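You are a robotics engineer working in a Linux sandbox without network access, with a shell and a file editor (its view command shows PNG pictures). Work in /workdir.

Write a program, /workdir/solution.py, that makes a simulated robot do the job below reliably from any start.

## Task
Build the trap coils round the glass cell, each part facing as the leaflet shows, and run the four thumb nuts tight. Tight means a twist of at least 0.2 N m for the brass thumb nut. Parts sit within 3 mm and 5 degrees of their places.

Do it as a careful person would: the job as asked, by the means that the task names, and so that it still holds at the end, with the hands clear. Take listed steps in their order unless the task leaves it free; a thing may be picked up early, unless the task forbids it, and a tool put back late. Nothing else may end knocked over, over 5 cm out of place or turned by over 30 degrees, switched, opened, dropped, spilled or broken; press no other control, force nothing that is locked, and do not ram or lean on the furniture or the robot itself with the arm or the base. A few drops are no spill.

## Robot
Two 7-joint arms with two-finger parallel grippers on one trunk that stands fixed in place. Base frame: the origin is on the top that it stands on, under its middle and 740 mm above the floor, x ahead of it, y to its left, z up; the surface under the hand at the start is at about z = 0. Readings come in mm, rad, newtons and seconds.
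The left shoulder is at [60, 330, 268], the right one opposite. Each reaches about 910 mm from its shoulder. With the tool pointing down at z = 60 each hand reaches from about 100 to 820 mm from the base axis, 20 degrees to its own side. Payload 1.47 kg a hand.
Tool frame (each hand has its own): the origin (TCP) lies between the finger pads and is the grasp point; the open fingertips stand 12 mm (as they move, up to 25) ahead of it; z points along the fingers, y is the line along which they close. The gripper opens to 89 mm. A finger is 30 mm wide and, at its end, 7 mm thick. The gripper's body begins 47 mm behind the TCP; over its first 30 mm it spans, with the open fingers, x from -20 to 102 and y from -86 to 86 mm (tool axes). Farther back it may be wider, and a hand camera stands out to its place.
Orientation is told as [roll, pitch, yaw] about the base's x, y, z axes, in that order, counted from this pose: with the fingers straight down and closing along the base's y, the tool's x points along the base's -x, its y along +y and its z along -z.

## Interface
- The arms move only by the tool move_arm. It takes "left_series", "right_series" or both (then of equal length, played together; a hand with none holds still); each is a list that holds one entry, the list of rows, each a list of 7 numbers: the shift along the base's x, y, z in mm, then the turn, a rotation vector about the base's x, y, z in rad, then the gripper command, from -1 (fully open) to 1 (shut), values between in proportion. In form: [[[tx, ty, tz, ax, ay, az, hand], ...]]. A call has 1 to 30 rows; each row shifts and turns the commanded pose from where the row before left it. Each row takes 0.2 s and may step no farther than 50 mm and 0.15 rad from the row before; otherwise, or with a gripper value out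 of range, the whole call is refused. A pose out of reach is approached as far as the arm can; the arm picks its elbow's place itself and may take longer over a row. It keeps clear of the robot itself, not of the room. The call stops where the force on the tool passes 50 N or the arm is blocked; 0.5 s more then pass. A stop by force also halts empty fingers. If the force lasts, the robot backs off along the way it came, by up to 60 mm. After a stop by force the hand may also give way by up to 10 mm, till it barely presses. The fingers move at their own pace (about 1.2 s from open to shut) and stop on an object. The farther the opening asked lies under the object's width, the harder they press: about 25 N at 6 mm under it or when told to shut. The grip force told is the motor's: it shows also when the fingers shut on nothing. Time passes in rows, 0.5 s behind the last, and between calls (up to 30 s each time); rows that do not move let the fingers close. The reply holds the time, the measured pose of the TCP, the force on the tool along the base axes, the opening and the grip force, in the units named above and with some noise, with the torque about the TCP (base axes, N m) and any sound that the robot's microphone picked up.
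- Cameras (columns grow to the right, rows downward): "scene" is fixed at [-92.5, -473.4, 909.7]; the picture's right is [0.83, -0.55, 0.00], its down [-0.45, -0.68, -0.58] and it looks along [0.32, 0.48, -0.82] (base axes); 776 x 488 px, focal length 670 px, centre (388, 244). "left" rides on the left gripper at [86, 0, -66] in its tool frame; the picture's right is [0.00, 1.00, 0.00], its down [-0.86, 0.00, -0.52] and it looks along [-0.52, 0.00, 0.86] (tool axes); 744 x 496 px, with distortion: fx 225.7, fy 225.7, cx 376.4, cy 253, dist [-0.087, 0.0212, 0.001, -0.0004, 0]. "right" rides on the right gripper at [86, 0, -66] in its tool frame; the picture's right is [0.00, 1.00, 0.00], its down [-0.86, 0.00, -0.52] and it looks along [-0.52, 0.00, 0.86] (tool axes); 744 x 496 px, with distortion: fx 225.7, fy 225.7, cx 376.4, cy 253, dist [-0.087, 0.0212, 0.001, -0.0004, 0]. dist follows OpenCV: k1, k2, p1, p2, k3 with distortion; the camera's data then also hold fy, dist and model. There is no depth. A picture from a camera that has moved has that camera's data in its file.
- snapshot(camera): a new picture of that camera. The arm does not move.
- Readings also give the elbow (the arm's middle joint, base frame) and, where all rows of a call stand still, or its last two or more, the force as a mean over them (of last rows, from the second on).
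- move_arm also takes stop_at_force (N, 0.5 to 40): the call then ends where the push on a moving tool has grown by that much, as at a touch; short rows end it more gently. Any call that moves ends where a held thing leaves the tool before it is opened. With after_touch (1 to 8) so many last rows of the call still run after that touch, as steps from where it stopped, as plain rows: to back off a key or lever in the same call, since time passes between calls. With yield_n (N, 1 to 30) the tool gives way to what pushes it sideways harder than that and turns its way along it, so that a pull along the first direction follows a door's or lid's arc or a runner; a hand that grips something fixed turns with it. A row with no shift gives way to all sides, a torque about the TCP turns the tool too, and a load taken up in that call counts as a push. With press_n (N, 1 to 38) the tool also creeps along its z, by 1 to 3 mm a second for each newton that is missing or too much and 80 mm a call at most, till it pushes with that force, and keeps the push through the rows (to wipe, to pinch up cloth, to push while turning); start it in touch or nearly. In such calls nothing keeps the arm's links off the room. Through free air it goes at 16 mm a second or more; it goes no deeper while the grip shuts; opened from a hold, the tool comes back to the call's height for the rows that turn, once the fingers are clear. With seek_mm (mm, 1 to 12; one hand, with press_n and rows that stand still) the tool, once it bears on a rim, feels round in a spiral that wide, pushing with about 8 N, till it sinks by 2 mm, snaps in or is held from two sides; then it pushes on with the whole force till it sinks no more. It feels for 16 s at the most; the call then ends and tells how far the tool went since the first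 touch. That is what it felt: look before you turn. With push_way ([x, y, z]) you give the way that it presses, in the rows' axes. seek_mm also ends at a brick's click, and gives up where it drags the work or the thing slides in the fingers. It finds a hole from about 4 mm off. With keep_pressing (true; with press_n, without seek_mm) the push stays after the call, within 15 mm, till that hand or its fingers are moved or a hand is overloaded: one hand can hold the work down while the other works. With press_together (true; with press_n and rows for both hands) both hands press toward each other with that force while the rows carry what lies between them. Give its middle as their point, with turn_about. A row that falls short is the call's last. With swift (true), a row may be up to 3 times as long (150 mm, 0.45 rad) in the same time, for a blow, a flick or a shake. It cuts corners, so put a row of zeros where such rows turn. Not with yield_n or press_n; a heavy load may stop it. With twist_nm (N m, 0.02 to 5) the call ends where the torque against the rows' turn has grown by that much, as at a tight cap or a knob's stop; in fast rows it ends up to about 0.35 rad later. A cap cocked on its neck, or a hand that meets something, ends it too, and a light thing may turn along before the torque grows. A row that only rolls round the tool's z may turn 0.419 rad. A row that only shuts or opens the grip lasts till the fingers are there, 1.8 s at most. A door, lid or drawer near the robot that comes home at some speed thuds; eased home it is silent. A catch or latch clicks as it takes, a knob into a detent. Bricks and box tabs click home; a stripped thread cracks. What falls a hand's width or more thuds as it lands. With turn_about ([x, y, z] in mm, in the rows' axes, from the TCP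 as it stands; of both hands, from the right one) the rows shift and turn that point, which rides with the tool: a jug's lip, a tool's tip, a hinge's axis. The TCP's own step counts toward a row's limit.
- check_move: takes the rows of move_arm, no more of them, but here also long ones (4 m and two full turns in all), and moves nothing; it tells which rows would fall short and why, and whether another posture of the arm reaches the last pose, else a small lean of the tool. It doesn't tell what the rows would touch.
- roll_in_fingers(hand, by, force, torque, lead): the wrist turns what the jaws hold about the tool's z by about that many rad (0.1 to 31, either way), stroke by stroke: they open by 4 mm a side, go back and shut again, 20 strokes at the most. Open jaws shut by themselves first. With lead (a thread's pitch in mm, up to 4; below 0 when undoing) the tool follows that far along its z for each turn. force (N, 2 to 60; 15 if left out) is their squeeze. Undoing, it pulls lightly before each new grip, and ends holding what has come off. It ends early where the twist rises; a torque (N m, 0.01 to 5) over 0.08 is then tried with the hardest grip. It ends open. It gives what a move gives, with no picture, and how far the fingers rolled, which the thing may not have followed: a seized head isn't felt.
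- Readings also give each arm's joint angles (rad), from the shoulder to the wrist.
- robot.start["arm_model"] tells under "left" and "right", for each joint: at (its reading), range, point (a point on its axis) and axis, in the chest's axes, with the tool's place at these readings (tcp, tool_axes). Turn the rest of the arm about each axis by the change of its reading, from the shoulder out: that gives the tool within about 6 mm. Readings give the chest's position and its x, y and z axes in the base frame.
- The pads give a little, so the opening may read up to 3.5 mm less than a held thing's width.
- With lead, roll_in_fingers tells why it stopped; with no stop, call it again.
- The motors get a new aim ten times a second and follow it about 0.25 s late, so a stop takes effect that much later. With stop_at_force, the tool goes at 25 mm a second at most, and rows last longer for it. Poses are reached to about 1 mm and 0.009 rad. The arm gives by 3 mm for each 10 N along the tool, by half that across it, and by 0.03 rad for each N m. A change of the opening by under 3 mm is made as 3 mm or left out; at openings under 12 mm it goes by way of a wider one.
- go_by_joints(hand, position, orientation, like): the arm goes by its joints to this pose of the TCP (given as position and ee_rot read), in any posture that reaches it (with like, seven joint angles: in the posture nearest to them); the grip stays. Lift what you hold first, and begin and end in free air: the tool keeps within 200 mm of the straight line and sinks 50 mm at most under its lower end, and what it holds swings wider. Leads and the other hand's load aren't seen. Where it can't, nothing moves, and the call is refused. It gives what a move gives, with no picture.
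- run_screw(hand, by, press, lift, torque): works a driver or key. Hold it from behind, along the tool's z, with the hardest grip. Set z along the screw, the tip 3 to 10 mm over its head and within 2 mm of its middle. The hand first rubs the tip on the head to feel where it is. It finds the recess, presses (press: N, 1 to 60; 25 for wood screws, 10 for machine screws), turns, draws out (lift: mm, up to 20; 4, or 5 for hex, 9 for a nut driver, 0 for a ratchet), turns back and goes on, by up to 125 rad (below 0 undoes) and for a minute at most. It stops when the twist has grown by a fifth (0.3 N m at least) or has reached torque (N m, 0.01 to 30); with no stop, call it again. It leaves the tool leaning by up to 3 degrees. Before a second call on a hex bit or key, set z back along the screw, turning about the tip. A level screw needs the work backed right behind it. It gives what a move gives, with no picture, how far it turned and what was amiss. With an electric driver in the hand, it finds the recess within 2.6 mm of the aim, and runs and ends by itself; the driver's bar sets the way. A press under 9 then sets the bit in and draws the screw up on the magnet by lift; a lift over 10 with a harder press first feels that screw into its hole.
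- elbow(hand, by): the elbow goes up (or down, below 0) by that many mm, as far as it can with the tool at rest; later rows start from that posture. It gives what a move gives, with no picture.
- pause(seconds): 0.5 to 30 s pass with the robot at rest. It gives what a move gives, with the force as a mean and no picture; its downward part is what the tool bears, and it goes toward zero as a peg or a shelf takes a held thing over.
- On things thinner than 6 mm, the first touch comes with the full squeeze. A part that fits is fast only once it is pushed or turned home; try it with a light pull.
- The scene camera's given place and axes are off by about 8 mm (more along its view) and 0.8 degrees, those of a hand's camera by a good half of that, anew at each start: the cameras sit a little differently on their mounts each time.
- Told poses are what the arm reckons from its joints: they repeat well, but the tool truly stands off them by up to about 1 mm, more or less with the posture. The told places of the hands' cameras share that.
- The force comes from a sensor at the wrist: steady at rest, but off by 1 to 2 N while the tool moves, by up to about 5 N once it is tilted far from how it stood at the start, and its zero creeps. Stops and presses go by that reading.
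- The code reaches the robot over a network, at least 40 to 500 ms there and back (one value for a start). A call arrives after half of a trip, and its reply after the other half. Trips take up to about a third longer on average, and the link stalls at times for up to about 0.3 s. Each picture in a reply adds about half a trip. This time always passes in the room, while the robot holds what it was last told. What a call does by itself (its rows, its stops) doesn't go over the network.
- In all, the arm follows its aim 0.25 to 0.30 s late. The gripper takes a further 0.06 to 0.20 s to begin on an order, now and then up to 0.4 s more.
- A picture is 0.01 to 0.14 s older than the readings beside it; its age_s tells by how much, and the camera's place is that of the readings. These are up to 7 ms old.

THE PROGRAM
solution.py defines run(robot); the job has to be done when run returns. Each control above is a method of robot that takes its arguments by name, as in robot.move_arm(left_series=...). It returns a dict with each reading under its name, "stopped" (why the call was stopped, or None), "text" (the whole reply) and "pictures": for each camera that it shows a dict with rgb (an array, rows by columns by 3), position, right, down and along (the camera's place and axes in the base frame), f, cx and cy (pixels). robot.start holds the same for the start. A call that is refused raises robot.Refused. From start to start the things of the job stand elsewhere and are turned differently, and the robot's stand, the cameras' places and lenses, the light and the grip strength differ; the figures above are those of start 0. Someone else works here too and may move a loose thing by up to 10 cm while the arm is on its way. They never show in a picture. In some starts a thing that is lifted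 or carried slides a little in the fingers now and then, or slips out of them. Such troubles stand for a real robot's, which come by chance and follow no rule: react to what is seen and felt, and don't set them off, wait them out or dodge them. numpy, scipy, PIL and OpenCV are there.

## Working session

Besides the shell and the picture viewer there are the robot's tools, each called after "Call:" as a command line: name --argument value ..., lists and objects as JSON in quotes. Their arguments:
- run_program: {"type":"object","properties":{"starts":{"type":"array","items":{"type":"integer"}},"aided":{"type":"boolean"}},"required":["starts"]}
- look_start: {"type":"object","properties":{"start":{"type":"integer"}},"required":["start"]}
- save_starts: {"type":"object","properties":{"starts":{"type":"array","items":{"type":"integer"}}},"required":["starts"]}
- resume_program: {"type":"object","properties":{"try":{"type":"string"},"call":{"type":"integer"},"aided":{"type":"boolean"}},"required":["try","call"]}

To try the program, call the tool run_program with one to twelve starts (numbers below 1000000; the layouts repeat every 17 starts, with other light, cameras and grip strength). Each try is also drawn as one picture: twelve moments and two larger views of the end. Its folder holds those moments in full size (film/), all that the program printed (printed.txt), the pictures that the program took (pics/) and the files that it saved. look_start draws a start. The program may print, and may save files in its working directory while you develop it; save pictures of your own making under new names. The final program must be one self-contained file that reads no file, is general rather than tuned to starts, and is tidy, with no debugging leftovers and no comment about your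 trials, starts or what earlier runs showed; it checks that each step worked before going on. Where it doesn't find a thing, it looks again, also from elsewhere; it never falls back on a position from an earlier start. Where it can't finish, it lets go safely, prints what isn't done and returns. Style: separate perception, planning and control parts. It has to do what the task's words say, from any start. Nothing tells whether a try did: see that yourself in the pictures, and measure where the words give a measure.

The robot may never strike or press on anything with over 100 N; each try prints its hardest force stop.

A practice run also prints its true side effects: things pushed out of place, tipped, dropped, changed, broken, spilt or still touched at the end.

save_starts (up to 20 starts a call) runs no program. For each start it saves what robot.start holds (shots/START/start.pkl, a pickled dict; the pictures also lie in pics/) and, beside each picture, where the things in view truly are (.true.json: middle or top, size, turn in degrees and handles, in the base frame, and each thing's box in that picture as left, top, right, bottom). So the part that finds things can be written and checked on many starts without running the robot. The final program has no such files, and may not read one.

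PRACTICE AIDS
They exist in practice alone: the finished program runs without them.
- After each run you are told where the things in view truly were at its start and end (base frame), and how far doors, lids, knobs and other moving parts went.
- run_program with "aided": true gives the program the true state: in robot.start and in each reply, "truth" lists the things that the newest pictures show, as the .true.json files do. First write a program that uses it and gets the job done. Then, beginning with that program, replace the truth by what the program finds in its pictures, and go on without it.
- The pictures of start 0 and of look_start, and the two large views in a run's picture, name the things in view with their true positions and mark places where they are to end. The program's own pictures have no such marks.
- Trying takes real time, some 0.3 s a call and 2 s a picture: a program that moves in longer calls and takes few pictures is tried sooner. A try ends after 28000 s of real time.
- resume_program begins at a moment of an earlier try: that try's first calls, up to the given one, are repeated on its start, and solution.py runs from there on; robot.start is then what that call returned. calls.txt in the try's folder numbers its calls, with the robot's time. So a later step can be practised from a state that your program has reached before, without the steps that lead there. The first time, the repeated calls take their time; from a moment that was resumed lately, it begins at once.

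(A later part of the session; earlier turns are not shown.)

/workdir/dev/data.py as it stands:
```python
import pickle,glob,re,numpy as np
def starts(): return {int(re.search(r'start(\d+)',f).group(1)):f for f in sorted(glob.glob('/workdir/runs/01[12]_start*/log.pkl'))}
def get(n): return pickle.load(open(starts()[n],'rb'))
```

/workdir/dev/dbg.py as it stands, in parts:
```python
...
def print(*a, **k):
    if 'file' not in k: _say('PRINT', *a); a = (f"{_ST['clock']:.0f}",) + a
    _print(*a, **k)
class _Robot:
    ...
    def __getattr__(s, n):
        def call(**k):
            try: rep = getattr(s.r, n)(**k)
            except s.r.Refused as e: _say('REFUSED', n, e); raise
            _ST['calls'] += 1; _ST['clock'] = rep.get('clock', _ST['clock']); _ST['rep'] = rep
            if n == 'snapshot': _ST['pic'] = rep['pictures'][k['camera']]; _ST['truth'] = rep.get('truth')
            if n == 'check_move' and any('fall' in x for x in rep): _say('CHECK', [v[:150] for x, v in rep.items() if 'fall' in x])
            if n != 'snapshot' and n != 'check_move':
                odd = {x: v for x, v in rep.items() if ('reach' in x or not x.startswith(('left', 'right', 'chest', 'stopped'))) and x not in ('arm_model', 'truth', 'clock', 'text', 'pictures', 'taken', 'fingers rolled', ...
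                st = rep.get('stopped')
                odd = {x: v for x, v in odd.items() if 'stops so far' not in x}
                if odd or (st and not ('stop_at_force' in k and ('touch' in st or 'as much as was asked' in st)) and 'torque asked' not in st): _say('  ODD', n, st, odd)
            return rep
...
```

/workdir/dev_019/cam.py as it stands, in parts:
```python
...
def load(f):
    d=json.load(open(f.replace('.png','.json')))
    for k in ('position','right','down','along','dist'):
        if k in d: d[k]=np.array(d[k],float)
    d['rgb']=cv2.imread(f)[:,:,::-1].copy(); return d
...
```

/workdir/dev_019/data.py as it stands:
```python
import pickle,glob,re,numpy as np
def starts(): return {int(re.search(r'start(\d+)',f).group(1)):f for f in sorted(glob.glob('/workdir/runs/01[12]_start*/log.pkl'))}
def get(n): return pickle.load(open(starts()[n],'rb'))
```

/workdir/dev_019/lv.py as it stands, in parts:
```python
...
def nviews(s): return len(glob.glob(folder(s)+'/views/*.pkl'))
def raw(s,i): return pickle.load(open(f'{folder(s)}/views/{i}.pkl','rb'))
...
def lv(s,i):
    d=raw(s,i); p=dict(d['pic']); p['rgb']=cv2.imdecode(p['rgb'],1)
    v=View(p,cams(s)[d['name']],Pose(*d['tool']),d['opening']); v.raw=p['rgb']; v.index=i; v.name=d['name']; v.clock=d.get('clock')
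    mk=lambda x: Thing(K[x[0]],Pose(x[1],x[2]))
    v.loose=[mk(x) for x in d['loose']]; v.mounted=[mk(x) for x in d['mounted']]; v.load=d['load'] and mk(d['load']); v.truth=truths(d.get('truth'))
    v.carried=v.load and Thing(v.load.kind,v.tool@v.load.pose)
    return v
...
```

View /workdir/runs/022_start53/film.png

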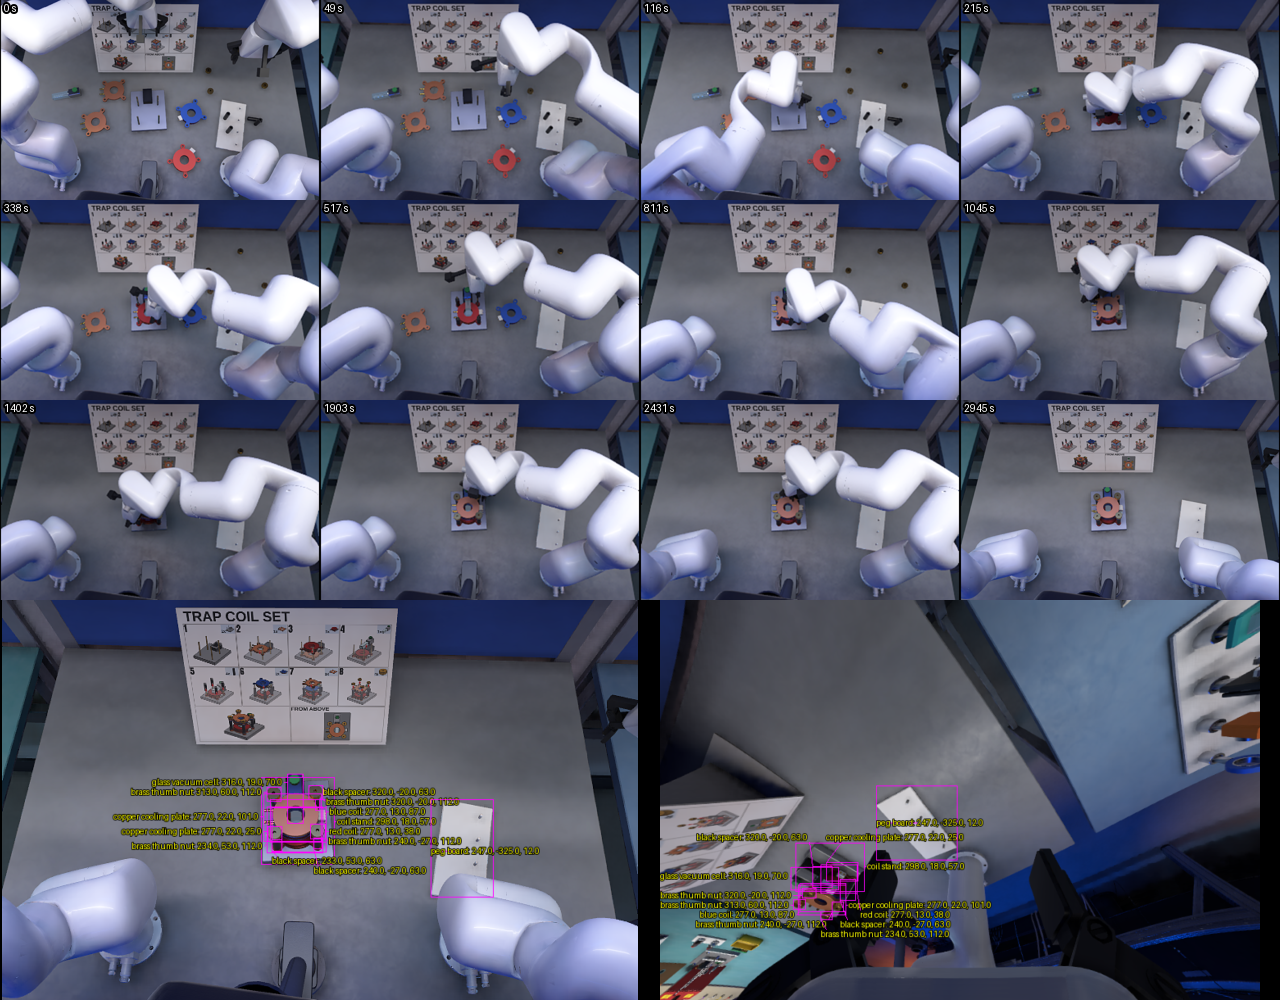

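```bash
cd /workdir && sed -i "s/'fingers rolled', 'strokes')/'fingers rolled', 'strokes', 'head pan, tilt')/" dev/dbg.py; for s in 51 52 53 54; do echo == $s; python3 - <<E
import os,glob,pickle
fs=sorted(glob.glob('/workdir/runs/022_start$s/views/*.pkl'),key=lambda f:int(os.path.basename(f)[:-4]))
import time
print([ (int(pickle.load(open(f,'rb'))['clock']), time.strftime('%H:%M',time.gmtime(os.path.getmtime(f)))) for f in fs[::12]+fs[-1:]])
E
done; grep -E "roll \(|RUNDOWN|TRY feel|refit inspect thumb|MOVE thumb" runs/022_start53/log.txt | awk '/MOVE thumb/{f=1} f' | cut -c1-150
```

```text
== 51
[(10, '17:31'), (94, '17:33'), (164, '17:34'), (277, '17:36'), (484, '17:41'), (676, '17:44'), (750, '17:45'), (828, '17:46'), (1170, '17:56'), (2135, '18:26'), (2219, '18:29')]
== 52
[(17, '17:31'), (92, '17:33'), (210, '17:35'), (425, '17:40'), (613, '17:43'), (1794, '18:20'), (2050, '18:28')]
== 53
[(9, '17:31'), (81, '17:33'), (199, '17:35'), (416, '17:40'), (625, '17:44'), (1907, '18:27'), (2936, '19:05')]
== 54
[(11, '17:31'), (84, '17:33'), (216, '17:36'), (377, '17:39'), (540, '17:42'), (884, '17:51'), (1642, '18:16'), (1686, '18:16')]
  630.1 c401 MOVE thumb nut [ 394.53 -245.66    7.5 ] arm -1 seat from t0 w25.2 roll0.00 lean 0 0 twist 3.2 3.2 D269
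  666.2 c427   TRY feel [239.77 -27.57 141.9 ] sunk 3.00
  707.6 c428   roll (12.566, False) r p[239.25 -28.49 137.  ] F[-0.2 -0.3  0.3] w38.7 tw0.49 tilt 0.008
  759.3 c431   roll (12.566, False) r p[239.55 -27.69 136.9 ] F[-0.5 -0.6  0. ] w38.4 tw0.49 tilt 0.003
  811.3 c434   roll (12.566, False) r p[239.55 -28.39 134.5 ] F[-0.4 -0.6  0.1] w38.4 tw0.48 tilt 0.014
  881.0 c438   roll (12.566, False) r p[238.75 -27.49 134.9 ] F[-0.4 -0.5  0.2] w38.4 tw0.42 tilt 0.005
  940.5 c440   roll (12.566, False) r p[239.55 -28.29 133.5 ] F[-0.4 -0.5 -0.3] w39.3 tw0.18 tilt 0.007
  941.4 c441 RUNDOWN mount (62.830000000000005, False)
  946.4 c446   refit inspect thumb nut q0.55 d[-0.63 -0.12  0.4 ] r[ 0.  0. -0.]
  946.4 c447 MOVE thumb nut [ 494.35 -241.26    7.5 ] arm -1 seat from t0 w25.2 roll0.00 lean 0 0 twist 3.2 3.0 D367
  994.8 c479   TRY feel [312.32  59.37 141.89] sunk 3.09
 1045.3 c480   roll (12.566, False) r p[312.65  59.51 136.1 ] F[-0.8 -0.6 -0.2] w38.4 tw2.96 tilt 0.009
 1097.5 c482   roll (12.566, False) r p[311.55  59.21 136.4 ] F[-0.6 -0.6  0. ] w38.4 tw2.93 tilt 0.016
 1156.0 c490   roll (12.566, False) r p[311.95  59.11 132.7 ] F[-1.1 -0.5 -0.2] w38.4 tw2.94 tilt 0.009
 1206.0 c493   roll (5.62, True) r p[312.55  59.51 134.6 ] F[-1.  -0.7 -0.2] w39.3 tw2.93 STOP tilt 0.005
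 1206.0 c493 RUNDOWN mount (43.318, True)
 1210.2 c498   refit inspect thumb nut q0.60 d[-0.06  0.29  0.28] r[0. 0. 0.]
 1210.2 c499 MOVE thumb nut [ 428.52 -483.14    7.5 ] arm -1 seat from t0 w25.2 roll0.00 lean 0 0 twist 3.0 3.1 D323
 1246.6 c521   TRY feel [232.59  51.88 142.32] sunk 2.72
 1297.8 c522   roll (12.566, False) r p[232.85  51.81 137.8 ] F[-1.1 -0.7 -0.3] w39.3 tw3.17 tilt 0.014
 1349.8 c524   roll (12.566, False) r p[232.45  51.71 136.2 ] F[-1.  -0.5 -0.4] w39.3 tw3.14 tilt 0.014
 1402.1 c526   roll (12.566, False) r p[232.55  51.51 133.9 ] F[-1.  -0.8 -0.3] w39.3 tw3.15 tilt 0.013
 1488.9 c528   roll (12.566, False) r p[231.95  53.01 133.5 ] F[-1.5 -0.3 -0.6] w40.0 tw3.89 tilt 0.003
 1560.1 c534   roll (12.566, False) r p[231.85  51.91 132.9 ] F[-1.6 -0.3 -0.8] w39.3 tw1.85 tilt 0.003
 1560.9 c535 RUNDOWN mount (62.830000000000005, False)
 1565.2 c540   refit inspect thumb nut q0.74 d[-0.29 -0.07  0.47] r[0. 0. 0.]
 1565.2 c541 MOVE thumb nut [ 599.52 -391.47    7.5 ] arm -1 seat from t0 w25.2 roll0.00 lean 0 0 twist 2.5 3.1 D467
 1611.8 c574   TRY feel [319.38 -20.82 142.8 ] sunk 3.00
 1662.2 c575   roll (12.566, False) r p[319.05 -20.29 138.1 ] F[-1.7 -0.3 -0.9] w38.7 tw3.15 tilt 0.017
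 1716.8 c580   roll (12.566, False) r p[319.25 -20.89 137.1 ] F[-1.5 -0.4 -0.9] w38.7 tw3.19 tilt 0.017
 1769.0 c583   roll (12.566, False) r p[318.95 -20.39 133.6 ] F[-1.4 -0.3 -0.9] w38.4 tw3.14 tilt 0.011
 1837.3 c586   roll (12.566, False) r p[320.05 -20.69 131.2 ] F[-1.6  0.  -0.8] w38.7 tw3.09 tilt 0.013
 1903.0 c589   roll (10.297, True) r p[319.45 -20.89 131.  ] F[-2.1  0.1 -0.7] w40.0 tw2.02 STOP tilt 0.004
 1903.0 c589 RUNDOWN mount (60.56100000000001, True)
 1907.3 c594   refit inspect thumb nut q0.64 d[-0.02  0.01  0.2 ] r[0. 0. 0.]
 1952.3 c598   roll (4.922, True) r p[239.65 -27.69 134.5 ] F[-2.1  0.3 -0.7] w38.7 tw2.60 STOP tilt 0.002
 1952.3 c598 RUNDOWN tighten (4.922, True)
 1956.7 c603   refit inspect thumb nut q0.70 d[-0.28 -0.11  0.03] r[ 0.  0. -0.]
 2024.9 c608   roll (12.566, False) l p[311.78  59.15 135.5 ] F[-0.3  0.  -0.7] w39.6 tw3.06 tilt 0.005
 2094.8 c611   roll (12.566, False) l p[311.58  59.35 133.6 ] F[-0.1 -0.2 -0.5] w38.7 tw3.13 tilt 0.008
 2154.4 c616   roll (12.566, False) l p[311.48  59.25 133.9 ] F[ 0.   0.1 -0.4] w39.3 tw3.18 tilt 0.013
 2223.2 c618   roll (12.339, False) l p[311.08  58.05 134.  ] F[ 0.  -0.4 -0.2] w38.7 tw1.37 tilt 0.003
 2300.5 c624   roll (10.524, True) l p[311.88  59.45 133.2 ] F[ 0.  -0.3 -0.4] w39.3 tw2.76 STOP tilt 0.011
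 2300.5 c624 RUNDOWN tighten (60.561, True)
 2304.8 c629   refit inspect thumb nut q0.72 d[-0.37 -0.36  0.33] r[ 0.  0. -0.]
 2352.0 c633   roll (6.388, True) l p[232.98  51.95 135.5 ] F[ 0.  -0.2 -0.2] w39.3 tw3.40 STOP tilt 0.004
 2352.0 c633 RUNDOWN tighten (6.388, True)
 2356.3 c638   refit inspect thumb nut q0.65 d[-0.48  0.33 -0.18] r[0. 0. 0.]
 2431.1 c645   roll (10.856, False) r p[318.75 -20.69 134.  ] F[-2.3  0.2 -0.7] w39.6 tw2.71 tilt 0.002
 2496.1 c652   roll (12.566, False) r p[319.15 -20.69 133.1 ] F[-2.3 -0.1 -0.5] w38.7 tw2.73 tilt 0.007
 2560.4 c655   roll (11.641, False) r p[319.75 -21.79 133.5 ] F[-2.3 -0.2 -0.3] w38.4 tw1.59 tilt 0.009
 2633.4 c659   roll (12.566, False) r p[318.05 -20.29 133.5 ] F[-2.5 -0.1  0. ] w38.7 tw4.74 tilt 0.006
 2694.8 c662   roll (12.566, False) r p[319.55 -21.29 131.4 ] F[-2.8  0.3  0.4] w38.7 tw1.63 tilt 0.007
 2765.8 c666   roll (12.27, False) r p[319.65 -20.09 133.5 ] F[-2.7  0.   0.5] w38.7 tw2.99 tilt 0.009
 2773.1 c673 RUNDOWN tighten (72.465, False)
 2776.8 c678   refit inspect thumb nut q0.74 d[-0.24  0.19  0.76] r[ 0.  0. -0.]
 2843.8 c682   roll (12.06, False) r p[318.45 -21.19 133.8 ] F[-2.9 -0.1  0.7] w38.7 tw0.48 tilt 0.006
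 2916.9 c690   roll (8.255, True) r p[318.65 -20.59 133.  ] F[-2.8 -0.3  0.9] w38.4 tw5.58 STOP tilt 0.009
 2916.9 c690 RUNDOWN tighten (20.315, True)
 2920.7 c695   refit inspect thumb nut q0.50 d[-0.37  0.19 -0.83] r[0. 0. 0.]
```

```bash
cd /workdir && ls runs/022_start53; sed -n '436,441p' runs/022_start53/calls.txt | cut -c1-600; for r in runs/01[5-9]*; do echo $r $(grep -h RUNDOWN $r/log.txt 2>/dev/null | sed -E 's/.*RUNDOWN ?([a-z]*) \(([0-9]+)\.[0-9]*, (.).*/\1\2\3/' | tr '\n' ' '); done
```

```text
calls.txt
film
film.png
log.txt
pics
printed.txt
solution.py
views
436 813.3 s move_arm
437 814.4 s move_arm
438 881.0 s roll_in_fingers
439 881.9 s move_arm
440 940.5 s roll_in_fingers
441 941.4 s move_arm
34:run 019: first 12-start aided run of the fixed pipeline (failures list, tighten pass, confirm)
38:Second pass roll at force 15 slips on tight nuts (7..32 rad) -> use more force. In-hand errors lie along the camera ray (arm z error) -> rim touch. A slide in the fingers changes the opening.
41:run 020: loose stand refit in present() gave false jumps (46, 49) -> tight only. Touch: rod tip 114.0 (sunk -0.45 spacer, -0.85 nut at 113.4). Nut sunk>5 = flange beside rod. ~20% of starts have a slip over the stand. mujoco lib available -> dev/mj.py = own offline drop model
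runs/015_start0
runs/016_start0
runs/017_start4
runs/018_start4
runs/019_start34 mount37T mount37T mount40T mount38T tighten0T tighten0T tighten0T tighten0T
runs/019_start36 mount38T mount37T mount39T mount37T tighten0T tighten7T tighten0T tighten0T
runs/019_start38 mount38T mount42T mount38T mount37T tighten3T tighten0T tighten7T tighten0T
runs/019_start39 mount37T mount38T
runs/019_start40 mount38T mount37T mount38T mount38T tighten2T tighten0T tighten0T tighten0T
runs/019_start42 mount37T mount40T mount40T mount37T tighten0T tighten1T tighten1T tighten0T
runs/019_start44 mount37T mount38T mount37T
runs/019_start46
runs/019_start47 mount37T mount37T mount42T mount38T tighten0T tighten31T tighten3T tighten7T
runs/019_start48
runs/019_start49 mount3F mount37T mount37T
runs/019_start50
```

```bash
cd /workdir && for s in 51 52 53 54; do echo == $s; grep -E "roll \(" runs/022_start$s/log.txt | awk '{t=$1; printf "%s%s%s/%.0fs ", $4,substr($5,1,1),$6,t-p; p=t} END{print ""}'; done; grep -l "finger_force" -r runs/*/printed.txt | head; grep -rn "roll_in\|\.roll(" dev/e*.py dev/m*.py dev/c1.py | head
```

```text
== 51
(12.566,Fr/971s (12.566,Fr/56s (12.566,Fr/58s (0.279,Tr/18s (12.566,Fr/141s (12.566,Fr/55s (12.566,Fr/56s (12.235,Fr/69s (0.995,Tr/27s (12.566,Fl/101s (12.566,Fl/59s (12.566,Fl/60s (0.454,Tl/16s (12.566,Fl/154s (12.566,Fl/55s (12.566,Fl/53s (0.175,Tl/17s (12.078,Tr/101s (0.175,Tr/28s (0.995,Tl/36s (6.301,Tl/66s 
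== 52
(12.566,Fl/674s (12.566,Fl/54s (12.566,Fl/54s (1.833,Tl/40s (12.566,Fl/93s (12.566,Fl/58s (12.566,Fl/56s (0.017,Tl/16s (12.566,Fl/102s (12.566,Fl/58s (12.566,Fl/53s (10.961,Fl/86s (12.182,Fl/86s (7.784,Fl/64s (12.566,Fl/158s (12.566,Fl/60s (12.566,Fl/53s (0.157,Tl/24s (0.157,Tr/35s (0.157,Tl/32s (12.566,Fl/73s (8.133,Tl/71s (0.279,Tl/27s 
== 53
(12.566,Fr/708s (12.566,Fr/52s (12.566,Fr/52s (12.566,Fr/70s (12.566,Fr/60s (12.566,Fr/105s (12.566,Fr/52s (12.566,Fr/58s (5.62,Tr/50s (12.566,Fr/92s (12.566,Fr/52s (12.566,Fr/52s (12.566,Fr/87s (12.566,Fr/71s (12.566,Fr/102s (12.566,Fr/55s (12.566,Fr/52s (12.566,Fr/68s (10.297,Tr/66s (4.922,Tr/49s (12.566,Fl/73s (12.566,Fl/70s (12.566,Fl/60s (12.339,Fl/69s (10.524,Tl/77s (6.388,Tl/52s (10.856,Fr/79s (12.566,Fr/65s (11.641,Fr/64s (12.566,Fr/73s (12.566,Fr/61s (12.27,Fr/71s (12.06,Fr/78s (8.255,Tr/73s 
== 54
(12.566,Fr/714s (12.566,Fr/54s (12.566,Fr/56s (0.471,Tr/30s (12.566,Fr/102s (12.566,Fr/52s (12.566,Fr/57s (0.017,Tr/16s (12.566,Fr/83s (12.566,Fr/56s (12.566,Fr/59s (0.646,Tr/28s (12.566,Fr/131s (12.566,Fr/53s (12.566,Fr/47s (0.192,Tr/25s (0.175,Tr/23s (0.192,Tr/28s (0.297,Tr/24s (0.367,Tr/26s 
runs/003_start4/printed.txt
runs/015_start0/printed.txt
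```

```bash
cd /workdir && grep -l -i -E "strokes|rolled" runs/*/printed.txt runs/*/log.txt 2>/dev/null | head -20; grep -h -i -E "strokes|twist" runs/0[01][0-9]_*/printed.txt | cut -c1-420 | head -30
```

```text
runs/010_start4/printed.txt
runs/014_start17/log.txt
runs/014_start21/log.txt
 330.6 roll: p[323.9  57.1 139.3] r[0.002, -0.004, 3.136] F[-0.4 -0.2 -0.6] M[ 0.02 -0.08 -0.01] w38.4 f0.1  {'fingers rolled': 12.566, 'strokes': 6}
 384.4 roll: p[324.   57.1 137.9] r[0.007, -0.008, 3.133] F[-0.1 -0.3 -0.4] M[ 0.03 -0.02  0.  ] w38.4 f0.1  {'fingers rolled': 12.566, 'strokes': 6}
 438.4 roll: p[324.2  57.2 136.4] r[0.016, -0.012, 3.138] F[-0.2 -0.6 -0.5] M[ 0.08 -0.05  0.  ] w38.4 f0.1  {'fingers rolled': 12.566, 'strokes': 6}
 453.8 roll: p[323.8  57.3 136.3] r[0.014, -0.008, 3.07] F[ 0.  -0.5 -0.2] M[ 0.07 -0.01  0.01] w38.4 f0.2 the twist at the wrist {'fingers rolled': 0.698, 'strokes': 2}
 466.4 roll: p[324.2  57.1 136.1] r[0.011, -0.01, 2.997] F[ 0.1 -0.6 -0.5] M[0.08 0.01 0.01] w38.8 f0.0 the twist at the wrist {'fingers rolled': 0.017, 'strokes': 2}
```

```bash
cd /workdir && cat > solution.py <<'E'
import numpy as np
def run(robot):
    def say(tag, r):
        print(tag, f"t{r['clock']:.0f} p{r['right_position']} r{r['right_ee_rot']} F{r['right_ft_force']} M{r['right_ft_torque']} w{r['right_gripper_width']} f{r['right_finger_force']}", r.get('stopped'), {k: v for k, v in r.items() if not k.startswith(('left', 'right', 'chest', 'stopped', 'clock', 'text', 'pictures', 'truth', 'arm_model', 'taken'))})
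    def mv(rows, **k): return robot.move_arm(right_series=[rows], **k)
    o = 1 - 2 * 38 / 88.8
    say('start', robot.start); print(robot.start['text'])
    say('back', mv([[0.02, 0.07, 0.13, 0, 0, 0.14, o]] * 10 + [[0, 0, 0, 0, 0, 0.14, o]] * 10))
    say('shut', mv([[0] * 6 + [1]]))
    for k in range(8): say('turn', mv([[0, 0, 0, 0, 0, -0.015, 1]] * 3))
    for k in range(3): say('twist', mv([[0, 0, 0, 0, 0, -0.02, 1]] * 15, twist_nm=0.3))
    say('open', mv([[0] * 6 + [o]]))
    for force, torque in ((60, 0.3), (30, 0.3), (15, 0.25), (60, 0.25), (15, 0.3), (60, 0.3)):
        r = robot.roll_in_fingers(hand='right', by=2.0, force=force, torque=torque, lead=1.0); say(f'roll {force} {torque}', r)
    print(r['text'])
E
```

```text
(no output)
```

Call:
resume_program --try "runs/022_start53" --call 440 --aided true

```text
start 53: the program ran to its end; ended at 1092 s after 20 calls; force stops 0; side effects: none; picture: runs/023_start53/film.png
truly, at the start (base frame, mm): coil stand middle [298.0, 18.0, 57.0], turned -85.0 degrees; copper cooling plate middle [240.0, 239.0, 4.0], turned -69.0 degrees; red coil middle [100.0, -133.0, 10.0], turned -40.0 degrees; glass vacuum cell middle [358.0, 368.0, 22.0], turned -165.0 degrees; blue coil middle [289.0, -156.0, 10.0], turned 117.0 degrees; copper cooling plate middle [387.0, 177.0, 4.0], turned -83.0 degrees; black spacer middle [218.0, -307.0, 37.0], turned -38.0 degrees; black spacer middle [274.0, -423.0, 7.0], turned 173.0 degrees; black spacer middle [256.0, -427.0, 29.0], turned 40.0 degrees; black spacer middle [275.0, -300.0, 37.0], turned -129.0 degrees; brass thumb nut middle [602.0, -390.0, 8.0], turned -51.0 degrees; brass thumb nut middle [396.0, -244.0, 8.0], turned 141.0 degrees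; brass thumb nut middle [431.0, -481.0, 8.0], turned 179.0 degrees; brass thumb nut middle [496.0, -239.0, 8.0], turned 120.0 degrees; coil leaflet middle [577.0, 42.0, 133.0], turned -88.0 degrees; peg board middle [247.0, -325.0, 12.0], turned -100.0 degrees
truly, at the end (base frame, mm): coil stand middle [298.0, 18.0, 57.0], turned -85.0 degrees; copper cooling plate middle [277.0, 22.0, 101.0], turned -85.0 degrees; red coil middle [277.0, 13.0, 39.0], turned -85.0 degrees; glass vacuum cell middle [316.0, 19.0, 70.0], turned -85.0 degrees; blue coil middle [278.0, 13.0, 87.0], turned -85.0 degrees; copper cooling plate middle [277.0, 22.0, 25.0], turned -85.0 degrees; black spacer middle [233.0, 53.0, 63.0], turned 41.0 degrees; black spacer middle [320.0, -20.0, 63.0], turned -93.0 degrees; black spacer middle [241.0, -27.0, 63.0], turned 135.0 degrees; brass thumb nut middle [602.0, -390.0, 8.0], turned -51.0 degrees; brass thumb nut middle [241.0, -27.0, 112.0], turned 155.0 degrees; brass thumb nut middle [431.0, -481.0, 8.0], turned 179.0 degrees; brass thumb nut middle [496.0, -239.0, 8.0], turned 120.0 degrees; peg board middle [247.0, -325.0, 12.0], turned -100.0 degrees; coil leaflet middle [577.0, 42.0, 133.0], turned -88.0 degrees
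M[0.01, -0.16, 0.09] w26.0 f20.2 None {}
turn t957 p[241.3, -27.5, 134.3] r[-0.005, -0.002, -3.075] F[2.3, -3.9, 0.5] M[0.0, -0.13, 0.08] w25.6 f20.1 None {}
twist t962 p[240.5, -27.1, 134.1] r[0.002, -0.009, 2.913] F[-1.1, -4.1, -0.3] M[0.02, -0.08, 0.2] w25.6 f19.9 None {}
twist t965 p[240.4, -27.1, 134.1] r[0.0, -0.007, 2.604] F[-0.4, -3.6, -0.1] M[0.06, -0.12, 0.04] w25.6 f19.5 None {}
twist t970 p[240.6, -27.0, 134.2] r[0.0, -0.007, 2.314] F[-3.6, -6.1, 1.4] M[0.02, -0.05, 0.17] w26.0 f19.9 None {}
open t972 p[240.6, -27.0, 134.1] r[0.0, -0.007, 2.314] F[-0.5, -0.5, -0.1] M[0.09, -0.08, -0.01] w38.0 f0.1 None {}
roll 60 0.3 t990 p[240.6, -27.6, 133.4] r[0.0, -0.004, 1.365] F[-0.5, -0.7, -0.1] M[0.1, -0.09, -0.01] w39.6 f0.0 None {'fingers rolled': 2.007, 'strokes': 3}
roll 30 0.3 t1014 p[240.6, -26.7, 133.0] r[0.0, -0.004, 1.49] F[-0.5, -0.5, -0.2] M[0.08, -0.08, -0.01] w38.7 f0.0 None {'fingers rolled': 2.007, 'strokes': 3}
roll 15 0.25 t1026 p[240.7, -27.0, 132.9] r[0.0, -0.005, 1.395] F[-0.7, -0.7, 0.0] M[0.1, -0.1, -0.01] w38.4 f0.1 the twist at the wrist rose to the torque asked for {'fingers rolled': 0.017, 'strokes': 2}
roll 60 0.25 t1038 p[240.7, -26.8, 132.7] r[0.0, -0.005, 1.367] F[-0.7, -0.6, -0.2] M[0.1, -0.12, 0.0] w38.7 f0.0 the twist at the wrist rose to the torque asked for {'fingers rolled': 0.017, 'strokes': 2}
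roll 15 0.3 t1065 p[241.0, -26.4, 132.2] r[-0.002, 0.0, 1.163] F[-0.7, -0.7, -0.2] M[0.11, -0.12, -0.01] w38.7 f0.2 None {'fingers rolled': 2.007, 'strokes': 3}
roll 60 0.3 t1092 p[240.5, -26.9, 131.1] r[-0.005, -0.005, 1.286] F[-0.7, -0.6, 0.1] M[0.08, -0.11, -0.01] w39.6 f0.1 None {'fingers rolled': 2.007, 'strokes': 3}
clock: 1091.5
left_position: [329.4, 539.4, 300.3]
left_ee_rot: [0.002, 0.005, -2.489]
left_ft_force: [-0.2, -0.1, 0.3]
left_mean force: [-0.21, -0.1, 0.26]
left_ft_torque: [0.04, -0.04, 0.0]
left_gripper_width: 41.2
left_finger_force: 0.1
left_joint angles: [-0.902, -0.485, 0.194, 2.283, 0.094, 1.332, -0.099]
left_elbow: [12.0, 251.9, 551.1]
right_position: [240.5, -26.9, 131.1]
right_ee_rot: [-0.005, -0.005, 1.286]
right_ft_force: [-0.7, -0.6, 0.1]
right_mean force: [-0.65, -0.43, 0.01]
right_ft_torque: [0.08, -0.11, -0.01]
right_gripper_width: 39.6
right_finger_force: 0.1
right_joint angles: [0.056, -0.436, 0.977, 2.587, 0.476, 0.862, 2.522]
right_elbow: [-39.0, -291.9, 545.7]
chest position: [0.0, 0.0, 268.0]
chest axes: [[1.0, 0.0, 0.0], [0.0, 1.0, 0.0], [0.0, 0.0, 1.0]]
fingers rolled: 2.007
strokes: 3
```

```bash
cd /workdir; grep -E "^(shut|turn|twist|back)" runs/023_start53/printed.txt | cut -c1-200; grep -h -o "finger_force: [0-9.]*" -r runs/003_start4/printed.txt | sort | uniq -c | tail -3
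```

```text
back t945 p[241.5, -26.4, 134.7] r[-0.005, -0.001, -2.716] F[-0.5, -0.5, -0.3] M[0.07, -0.09, 0.0] w39.3 f0.0 None {}
shut t947 p[241.7, -27.2, 134.7] r[-0.005, -0.001, -2.717] F[1.0, -2.6, -0.3] M[0.05, -0.07, -0.02] w25.2 f20.0 None {}
turn t948 p[241.9, -27.0, 134.6] r[-0.002, -0.007, -2.751] F[3.4, -4.0, -0.2] M[0.04, -0.19, 0.21] w25.6 f20.0 None {}
turn t949 p[241.9, -27.1, 134.6] r[-0.002, -0.009, -2.796] F[3.0, -4.1, -0.2] M[-0.06, -0.23, 0.21] w25.6 f19.5 None {}
turn t950 p[241.4, -27.3, 134.5] r[0.0, -0.004, -2.843] F[2.4, -4.3, 0.2] M[0.0, -0.16, 0.18] w25.6 f19.4 None {}
turn t952 p[241.5, -27.3, 134.5] r[0.0, -0.002, -2.89] F[2.4, -3.9, 0.0] M[0.06, -0.11, 0.14] w26.0 f20.4 None {}
turn t953 p[241.5, -27.3, 134.4] r[0.002, -0.004, -2.937] F[1.1, -4.3, 0.6] M[0.02, -0.14, 0.15] w26.0 f19.2 None {}
turn t954 p[241.4, -27.3, 134.5] r[0.002, 0.0, -2.983] F[2.7, -4.1, 0.2] M[0.07, -0.15, 0.12] w26.0 f19.6 None {}
turn t956 p[241.3, -27.5, 134.4] r[-0.004, -0.003, -3.032] F[2.4, -4.0, 0.3] M[0.01, -0.16, 0.09] w26.0 f20.2 None {}
turn t957 p[241.3, -27.5, 134.3] r[-0.005, -0.002, -3.075] F[2.3, -3.9, 0.5] M[0.0, -0.13, 0.08] w25.6 f20.1 None {}
twist t962 p[240.5, -27.1, 134.1] r[0.002, -0.009, 2.913] F[-1.1, -4.1, -0.3] M[0.02, -0.08, 0.2] w25.6 f19.9 None {}
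twist t965 p[240.4, -27.1, 134.1] r[0.0, -0.007, 2.604] F[-0.4, -3.6, -0.1] M[0.06, -0.12, 0.04] w25.6 f19.5 None {}
twist t970 p[240.6, -27.0, 134.2] r[0.0, -0.007, 2.314] F[-3.6, -6.1, 1.4] M[0.02, -0.05, 0.17] w26.0 f19.9 None {}
      2 finger_force: 0.0
```

```bash
cd /workdir && cat > /tmp/a.py <<'E'
exec(open('/workdir/dev/lv.py').read())
for s in ['/workdir/runs/022_start51','/workdir/runs/022_start52','/workdir/runs/022_start53','/workdir/runs/022_start54']+sorted(glob.glob('/workdir/runs/019_start*')):
    H={}
    for i in range(nviews(s)):
        d=raw(s,i)
        for t in d.get('truth') or []:
            if t['name']=='brass thumb nut' and 100<t['centre'][2]<125:
                k=next((k for k in H if math.dist(k,t['centre'][:2])<8),tuple(t['centre'][:2])); h=H.setdefault(k,[])
                e=(round(t['centre'][2],1),round(t['yaw'],1))
                if not h or h[-1][1:]!=e: h.append((int(d['clock']),*e))
                last=t
    print(s[-11:]); [print('   ',k,h) for k,h in H.items()]
print(last)
E
python3 /tmp/a.py | cut -c1-260
```

```text
022_start51
    (409.0, 42.0) [(1106, 112.0, -45.0), (2071, 112.0, -56.0)]
    (344.0, 134.0) [(1455, 112.0, 153.0), (2099, 112.0, 151.0)]
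    (331.0, 55.0) [(1691, 112.0, 35.0), (2135, 112.0, 34.0)]
    (423.0, 121.0) [(1969, 112.0, -127.0), (2200, 112.0, -134.0)]
022_start52
    (283.0, 155.0) [(825, 112.0, -51.0), (1050, 112.0, -50.0), (1828, 112.0, -62.0)]
    (358.0, 239.0) [(1050, 112.0, 171.0), (1860, 112.0, 161.0)]
    (278.0, 235.0) [(1507, 112.0, 139.0), (2005, 112.0, 137.0)]
    (362.0, 159.0) [(1794, 112.0, 89.0), (2005, 112.0, 90.0), (2032, 112.0, 85.0)]
022_start53
    (241.0, -27.0) [(946, 112.0, 161.0), (1907, 112.0, 162.0), (1956, 112.0, 159.0)]
    (313.0, 60.0) [(1210, 112.0, 136.0), (2304, 112.0, 112.0)]
    (234.0, 53.0) [(1565, 112.0, -126.0), (2356, 112.0, -125.0)]
    (320.0, -20.0) [(1907, 112.0, 14.0), (2776, 112.0, -2.0), (2920, 112.0, -4.0)]
022_start54
    (310.0, -246.0) [(857, 112.0, 27.0), (1589, 112.0, 17.0)]
    (410.0, -192.0) [(1084, 112.0, 54.0), (1617, 112.0, 46.0)]
    (333.0, -170.0) [(1311, 112.0, -150.0), (1642, 112.0, -152.0)]
    (387.0, -269.0) [(1566, 112.0, -53.0), (1668, 112.0, -58.0)]
019_start34
    (410.0, 42.0) [(864, 112.0, 16.0), (1614, 112.0, 4.0)]
    (344.0, 134.0) [(1093, 112.0, -174.0), (1639, 112.0, 179.0)]
    (331.0, 55.0) [(1335, 112.0, 44.0), (1673, 112.0, 41.0)]
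    (423.0, 121.0) [(1590, 112.0, -159.0), (1695, 112.0, -161.0)]
019_start36
    (241.0, -27.0) [(748, 112.0, 169.0), (1434, 112.0, 162.0)]
    (313.0, 60.0) [(951, 112.0, 142.0), (1517, 112.0, 123.0)]
    (234.0, 53.0) [(1207, 112.0, -15.0), (1434, 112.0, -14.0), (1540, 112.0, -15.0)]
    (321.0, -20.0) [(1410, 112.0, -138.0), (1574, 112.0, -144.0)]
019_start38
    (324.0, 56.0) [(839, 112.0, -100.0), (1685, 112.0, -111.0)]
    (403.0, 137.0) [(1086, 112.0, -74.0), (1711, 112.0, -80.0)]
    (323.0, 136.0) [(1338, 112.0, -49.0), (1800, 112.0, -56.0)]
    (404.0, 57.0) [(1630, 112.0, -86.0), (1826, 112.0, -93.0)]
019_start39
    (274.0, -16.0) [(1260, 112.0, -114.0)]
    (362.0, -87.0) [(1470, 112.0, 21.0)]
019_start40
    (276.0, 69.0) [(916, 112.0, -161.0), (1700, 112.0, -177.0)]
    (349.0, 155.0) [(1126, 112.0, 111.0), (1740, 112.0, 95.0)]
    (269.0, 149.0) [(1391, 112.0, 59.0), (1770, 112.0, 55.0)]
    (355.0, 75.0) [(1652, 112.0, 1.0), (1795, 112.0, -9.0)]
019_start42
    (265.0, -150.0) [(821, 112.0, 103.0), (1622, 112.0, 91.0)]
    (345.0, -70.0) [(1062, 112.0, -36.0), (1323, 112.0, -35.0), (1661, 112.0, -54.0)]
    (265.0, -70.0) [(1323, 112.0, -36.0), (1589, 112.0, -35.0), (1705, 112.0, -37.0)]
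    (345.0, -150.0) [(1589, 112.0, 116.0), (1742, 112.0, 112.0)]
019_start44
    (276.0, -40.0) [(815, 112.0, -127.0)]
    (375.0, 15.0) [(1082, 112.0, 146.0)]
    (298.0, 37.0) [(1302, 112.0, 110.0)]
019_start46
019_start47
    (389.0, 158.0) [(911, 112.0, 120.0), (1638, 112.0, 114.0)]
    (447.0, 62.0) [(1118, 112.0, -109.0), (1878, 112.0, -129.0)]
    (466.0, 139.0) [(1363, 112.0, 38.0), (1933, 112.0, 37.0)]
    (370.0, 81.0) [(1615, 112.0, 176.0), (2010, 112.0, 172.0)]
019_start48
019_start49
    (258.0, 133.0) [(1358, 112.0, -11.0)]
    (177.0, 212.0) [(1679, 112.0, 151.0)]
019_start50
{'name': 'brass thumb nut', 'centre': [258.0, 133.0, 112.0], 'size': [26.0, 26.0, 15.0], 'yaw': -11.0, 'tilt': 0, 'foot_top_z': [105.0, 120.0]}
```

```bash
cd /workdir && cat > solution.py <<'E'
import numpy as np
def run(robot):
    def yaw():
        return [(t['centre'][2], t['yaw']) for t in robot.snapshot(camera='right')['truth'] if t['name'] == 'brass thumb nut' and t['centre'][2] > 100]
    def say(tag, r):
        print(tag, f"t{r['clock']:.0f} z{r['right_position'][2]} yaw{r['right_ee_rot'][2]} M{r['right_ft_torque'][2]} f{r['right_finger_force']}", (r.get('stopped') or '')[:70], r.get('fingers rolled'), r.get('strokes'), yaw())
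    def mv(rows, **k): return robot.move_arm(right_series=[rows], **k)
    o = 1 - 2 * 38 / 88.8
    say('back', mv([[0.02, 0.07, 0.13, 0, 0, 0.14, o]] * 10 + [[0, 0, 0, 0, 0, 0.14, o]] * 10))
    say('shut', mv([[0] * 6 + [1]]))
    for k in range(10): say('undo', mv([[0, 0, 0, 0, 0, 0.03, 1]] * 3))
    say('open', mv([[0] * 6 + [o]])); say('shut', mv([[0] * 6 + [1]]))
    for k in range(14): say('do', mv([[0, 0, 0, 0, 0, -0.025, 1]] * 3))
    say('open', mv([[0] * 6 + [o]])); say('shut', mv([[0] * 6 + [1]]))
    say('undo', mv([[0, 0, 0, 0, 0, 0.05, 1]] * 20))
    say('open', mv([[0] * 6 + [o]]))
    for torque in (0.05, 0.1, 0.15, 0.2, 0.2, 0.25, 0.25):
        r = robot.roll_in_fingers(hand='right', by=2.0, force=15, torque=torque, lead=1.0); say(f'roll {torque}', r)
E
```

```text
(no output)
```

Call:
resume_program --try "runs/022_start53" --call 440 --aided true

```text
start 53: the program ran to its end; ended at 1084 s after 78 calls; force stops 0; side effects: none; picture: runs/024_start53/film.png
truly, at the start (base frame, mm): coil stand middle [298.0, 18.0, 57.0], turned -85.0 degrees; copper cooling plate middle [240.0, 239.0, 4.0], turned -69.0 degrees; red coil middle [100.0, -133.0, 10.0], turned -40.0 degrees; glass vacuum cell middle [358.0, 368.0, 22.0], turned -165.0 degrees; blue coil middle [289.0, -156.0, 10.0], turned 117.0 degrees; copper cooling plate middle [387.0, 177.0, 4.0], turned -83.0 degrees; black spacer middle [218.0, -307.0, 37.0], turned -38.0 degrees; black spacer middle [274.0, -423.0, 7.0], turned 173.0 degrees; black spacer middle [256.0, -427.0, 29.0], turned 40.0 degrees; black spacer middle [275.0, -300.0, 37.0], turned -129.0 degrees; brass thumb nut middle [602.0, -390.0, 8.0], turned -51.0 degrees; brass thumb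 nut middle [396.0, -244.0, 8.0], turned 141.0 degrees; brass thumb nut middle [431.0, -481.0, 8.0], turned 179.0 degrees; brass thumb nut middle [496.0, -239.0, 8.0], turned 120.0 degrees; coil leaflet middle [577.0, 42.0, 133.0], turned -88.0 degrees; peg board middle [247.0, -325.0, 12.0], turned -100.0 degrees
truly, at the end (base frame, mm): coil stand middle [298.0, 18.0, 57.0], turned -85.0 degrees; copper cooling plate middle [277.0, 22.0, 101.0], turned -85.0 degrees; red coil middle [277.0, 13.0, 39.0], turned -85.0 degrees; glass vacuum cell middle [316.0, 19.0, 70.0], turned -85.0 degrees; blue coil middle [278.0, 13.0, 87.0], turned -85.0 degrees; copper cooling plate middle [277.0, 22.0, 25.0], turned -85.0 degrees; black spacer middle [233.0, 53.0, 63.0], turned 42.0 degrees; black spacer middle [320.0, -20.0, 63.0], turned -93.0 degrees; black spacer middle [241.0, -27.0, 63.0], turned 135.0 degrees; black spacer middle [313.0, 60.0, 63.0], turned -49.0 degrees; brass thumb nut middle [602.0, -390.0, 8.0], turned -51.0 degrees; brass thumb nut middle [241.0, -27.0, 112.0], turned 168.0 degrees; brass thumb nut middle [431.0, -481.0, 8.0], turned 179.0 degrees; brass thumb nut middle [496.0, -239.0, 8.0], turned 120.0 degrees; peg board middle [247.0, -325.0, 12.0], turned -100.0 degrees; coil leaflet middle [577.0, 42.0, 133.0], turned -88.0 degrees
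do t956 z134.1 yaw-2.177 M-0.06 f20.0  None None [(112.0, 163.0)]
undo t957 z134.1 yaw-2.094 M-0.26 f19.9  None None [(112.0, 163.0)]
undo t959 z134.2 yaw-2.007 M-0.21 f19.5  None None [(112.0, 167.0)]
undo t960 z134.2 yaw-1.913 M-0.19 f19.0  None None [(112.0, 172.0)]
undo t962 z134.2 yaw-1.822 M-0.18 f20.4  None None [(112.0, 177.0)]
open t963 z134.1 yaw-1.815 M-0.01 f0.0  None None [(112.0, 178.0)]
shut t965 z134.1 yaw-1.817 M-0.03 f20.0  None None [(112.0, 178.0)]
do t966 z134.1 yaw-1.882 M0.16 f19.8  None None [(112.0, 177.0)]
do t968 z134.1 yaw-1.958 M0.2 f19.5  None None [(112.0, 175.0)]
do t969 z134.1 yaw-2.032 M0.24 f20.1  None None [(112.0, 172.0)]
do t972 z134.1 yaw-2.112 M0.1 f19.7  None None [(112.0, 171.0)]
do t973 z134.0 yaw-2.185 M0.16 f20.1  None None [(112.0, 171.0)]
do t975 z134.1 yaw-2.262 M0.14 f20.1  None None [(112.0, 171.0)]
do t976 z134.3 yaw-2.34 M0.1 f19.9  None None [(112.0, 171.0)]
do t978 z134.5 yaw-2.416 M0.08 f20.0  None None [(112.0, 171.0)]
do t979 z134.5 yaw-2.489 M0.11 f19.9  None None [(112.0, 171.0)]
do t981 z134.6 yaw-2.557 M0.18 f19.9  None None [(112.0, 170.0)]
do t982 z134.8 yaw-2.635 M0.18 f19.4  None None [(112.0, 170.0)]
do t984 z135.0 yaw-2.71 M0.17 f20.2  None None [(112.0, 169.0)]
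do t986 z135.0 yaw-2.787 M0.13 f20.2  None None [(112.0, 169.0)]
do t987 z135.4 yaw-2.861 M0.11 f19.9  None None [(112.0, 169.0)]
open t989 z134.4 yaw-2.862 M-0.01 f0.1  None None [(112.0, 169.0)]
shut t991 z134.6 yaw-2.866 M-0.04 f19.3  None None [(112.0, 169.0)]
undo t996 z134.2 yaw-1.871 M-0.07 f20.1  None None [(112.0, -154.0)]
open t997 z134.6 yaw-1.869 M-0.01 f0.1  None None [(112.0, -154.0)]
roll 0.05 t1009 z134.6 yaw-1.892 M-0.01 f0.0 the twist at the wrist rose to the torque asked for 0.017 2 [(112.0, -156.0)]
roll 0.1 t1022 z134.5 yaw-2.047 M-0.01 f0.1 the twist at the wrist rose to the torque asked for 0.017 2 [(112.0, -164.0)]
roll 0.15 t1034 z134.4 yaw-2.211 M-0.01 f0.0 the twist at the wrist rose to the torque asked for 0.017 2 [(112.0, -172.0)]
roll 0.2 t1046 z134.2 yaw-2.366 M0.0 f0.2 the twist at the wrist rose to the torque asked for 0.017 2 [(112.0, 179.0)]
roll 0.2 t1058 z134.0 yaw-2.424 M-0.01 f0.0 the twist at the wrist rose to the torque asked for 0.017 2 [(112.0, 176.0)]
roll 0.25 t1071 z133.9 yaw-2.539 M0.0 f0.2 the twist at the wrist rose to the torque asked for 0.017 2 [(112.0, 170.0)]
roll 0.25 t1083 z133.7 yaw-2.604 M-0.02 f0.0 the twist at the wrist rose to the torque asked for 0.017 2 [(112.0, 168.0)]
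```

```bash
cd /workdir; cat runs/024_start53/printed.txt | cut -c1-200
```

```text
back t945 z134.1 yaw-2.716 M-0.01 f0.0  None None [(112.0, 161.0)]
shut t947 z134.2 yaw-2.717 M-0.01 f20.3  None None [(112.0, 161.0)]
undo t948 z134.1 yaw-2.639 M-0.21 f19.9  None None [(112.0, 161.0)]
undo t950 z134.1 yaw-2.545 M-0.19 f19.8  None None [(112.0, 162.0)]
undo t951 z134.0 yaw-2.452 M-0.16 f19.5  None None [(112.0, 162.0)]
undo t953 z134.0 yaw-2.362 M-0.12 f20.1  None None [(112.0, 163.0)]
undo t954 z134.1 yaw-2.272 M-0.1 f19.9  None None [(112.0, 163.0)]
undo t956 z134.1 yaw-2.177 M-0.06 f20.0  None None [(112.0, 163.0)]
undo t957 z134.1 yaw-2.094 M-0.26 f19.9  None None [(112.0, 163.0)]
undo t959 z134.2 yaw-2.007 M-0.21 f19.5  None None [(112.0, 167.0)]
undo t960 z134.2 yaw-1.913 M-0.19 f19.0  None None [(112.0, 172.0)]
undo t962 z134.2 yaw-1.822 M-0.18 f20.4  None None [(112.0, 177.0)]
open t963 z134.1 yaw-1.815 M-0.01 f0.0  None None [(112.0, 178.0)]
shut t965 z134.1 yaw-1.817 M-0.03 f20.0  None None [(112.0, 178.0)]
do t966 z134.1 yaw-1.882 M0.16 f19.8  None None [(112.0, 177.0)]
do t968 z134.1 yaw-1.958 M0.2 f19.5  None None [(112.0, 175.0)]
do t969 z134.1 yaw-2.032 M0.24 f20.1  None None [(112.0, 172.0)]
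do t972 z134.1 yaw-2.112 M0.1 f19.7  None None [(112.0, 171.0)]
do t973 z134.0 yaw-2.185 M0.16 f20.1  None None [(112.0, 171.0)]
do t975 z134.1 yaw-2.262 M0.14 f20.1  None None [(112.0, 171.0)]
do t976 z134.3 yaw-2.34 M0.1 f19.9  None None [(112.0, 171.0)]
do t978 z134.5 yaw-2.416 M0.08 f20.0  None None [(112.0, 171.0)]
do t979 z134.5 yaw-2.489 M0.11 f19.9  None None [(112.0, 171.0)]
do t981 z134.6 yaw-2.557 M0.18 f19.9  None None [(112.0, 170.0)]
do t982 z134.8 yaw-2.635 M0.18 f19.4  None None [(112.0, 170.0)]
do t984 z135.0 yaw-2.71 M0.17 f20.2  None None [(112.0, 169.0)]
do t986 z135.0 yaw-2.787 M0.13 f20.2  None None [(112.0, 169.0)]
do t987 z135.4 yaw-2.861 M0.11 f19.9  None None [(112.0, 169.0)]
open t989 z134.4 yaw-2.862 M-0.01 f0.1  None None [(112.0, 169.0)]
shut t991 z134.6 yaw-2.866 M-0.04 f19.3  None None [(112.0, 169.0)]
undo t996 z134.2 yaw-1.871 M-0.07 f20.1  None None [(112.0, -154.0)]
open t997 z134.6 yaw-1.869 M-0.01 f0.1  None None [(112.0, -154.0)]
roll 0.05 t1009 z134.6 yaw-1.892 M-0.01 f0.0 the twist at the wrist rose to the torque asked for 0.017 2 [(112.0, -156.0)]
roll 0.1 t1022 z134.5 yaw-2.047 M-0.01 f0.1 the twist at the wrist rose to the torque asked for 0.017 2 [(112.0, -164.0)]
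roll 0.15 t1034 z134.4 yaw-2.211 M-0.01 f0.0 the twist at the wrist rose to the torque asked for 0.017 2 [(112.0, -172.0)]
roll 0.2 t1046 z134.2 yaw-2.366 M0.0 f0.2 the twist at the wrist rose to the torque asked for 0.017 2 [(112.0, 179.0)]
roll 0.2 t1058 z134.0 yaw-2.424 M-0.01 f0.0 the twist at the wrist rose to the torque asked for 0.017 2 [(112.0, 176.0)]
roll 0.25 t1071 z133.9 yaw-2.539 M0.0 f0.2 the twist at the wrist rose to the torque asked for 0.017 2 [(112.0, 170.0)]
roll 0.25 t1083 z133.7 yaw-2.604 M-0.02 f0.0 the twist at the wrist rose to the torque asked for 0.017 2 [(112.0, 168.0)]
```

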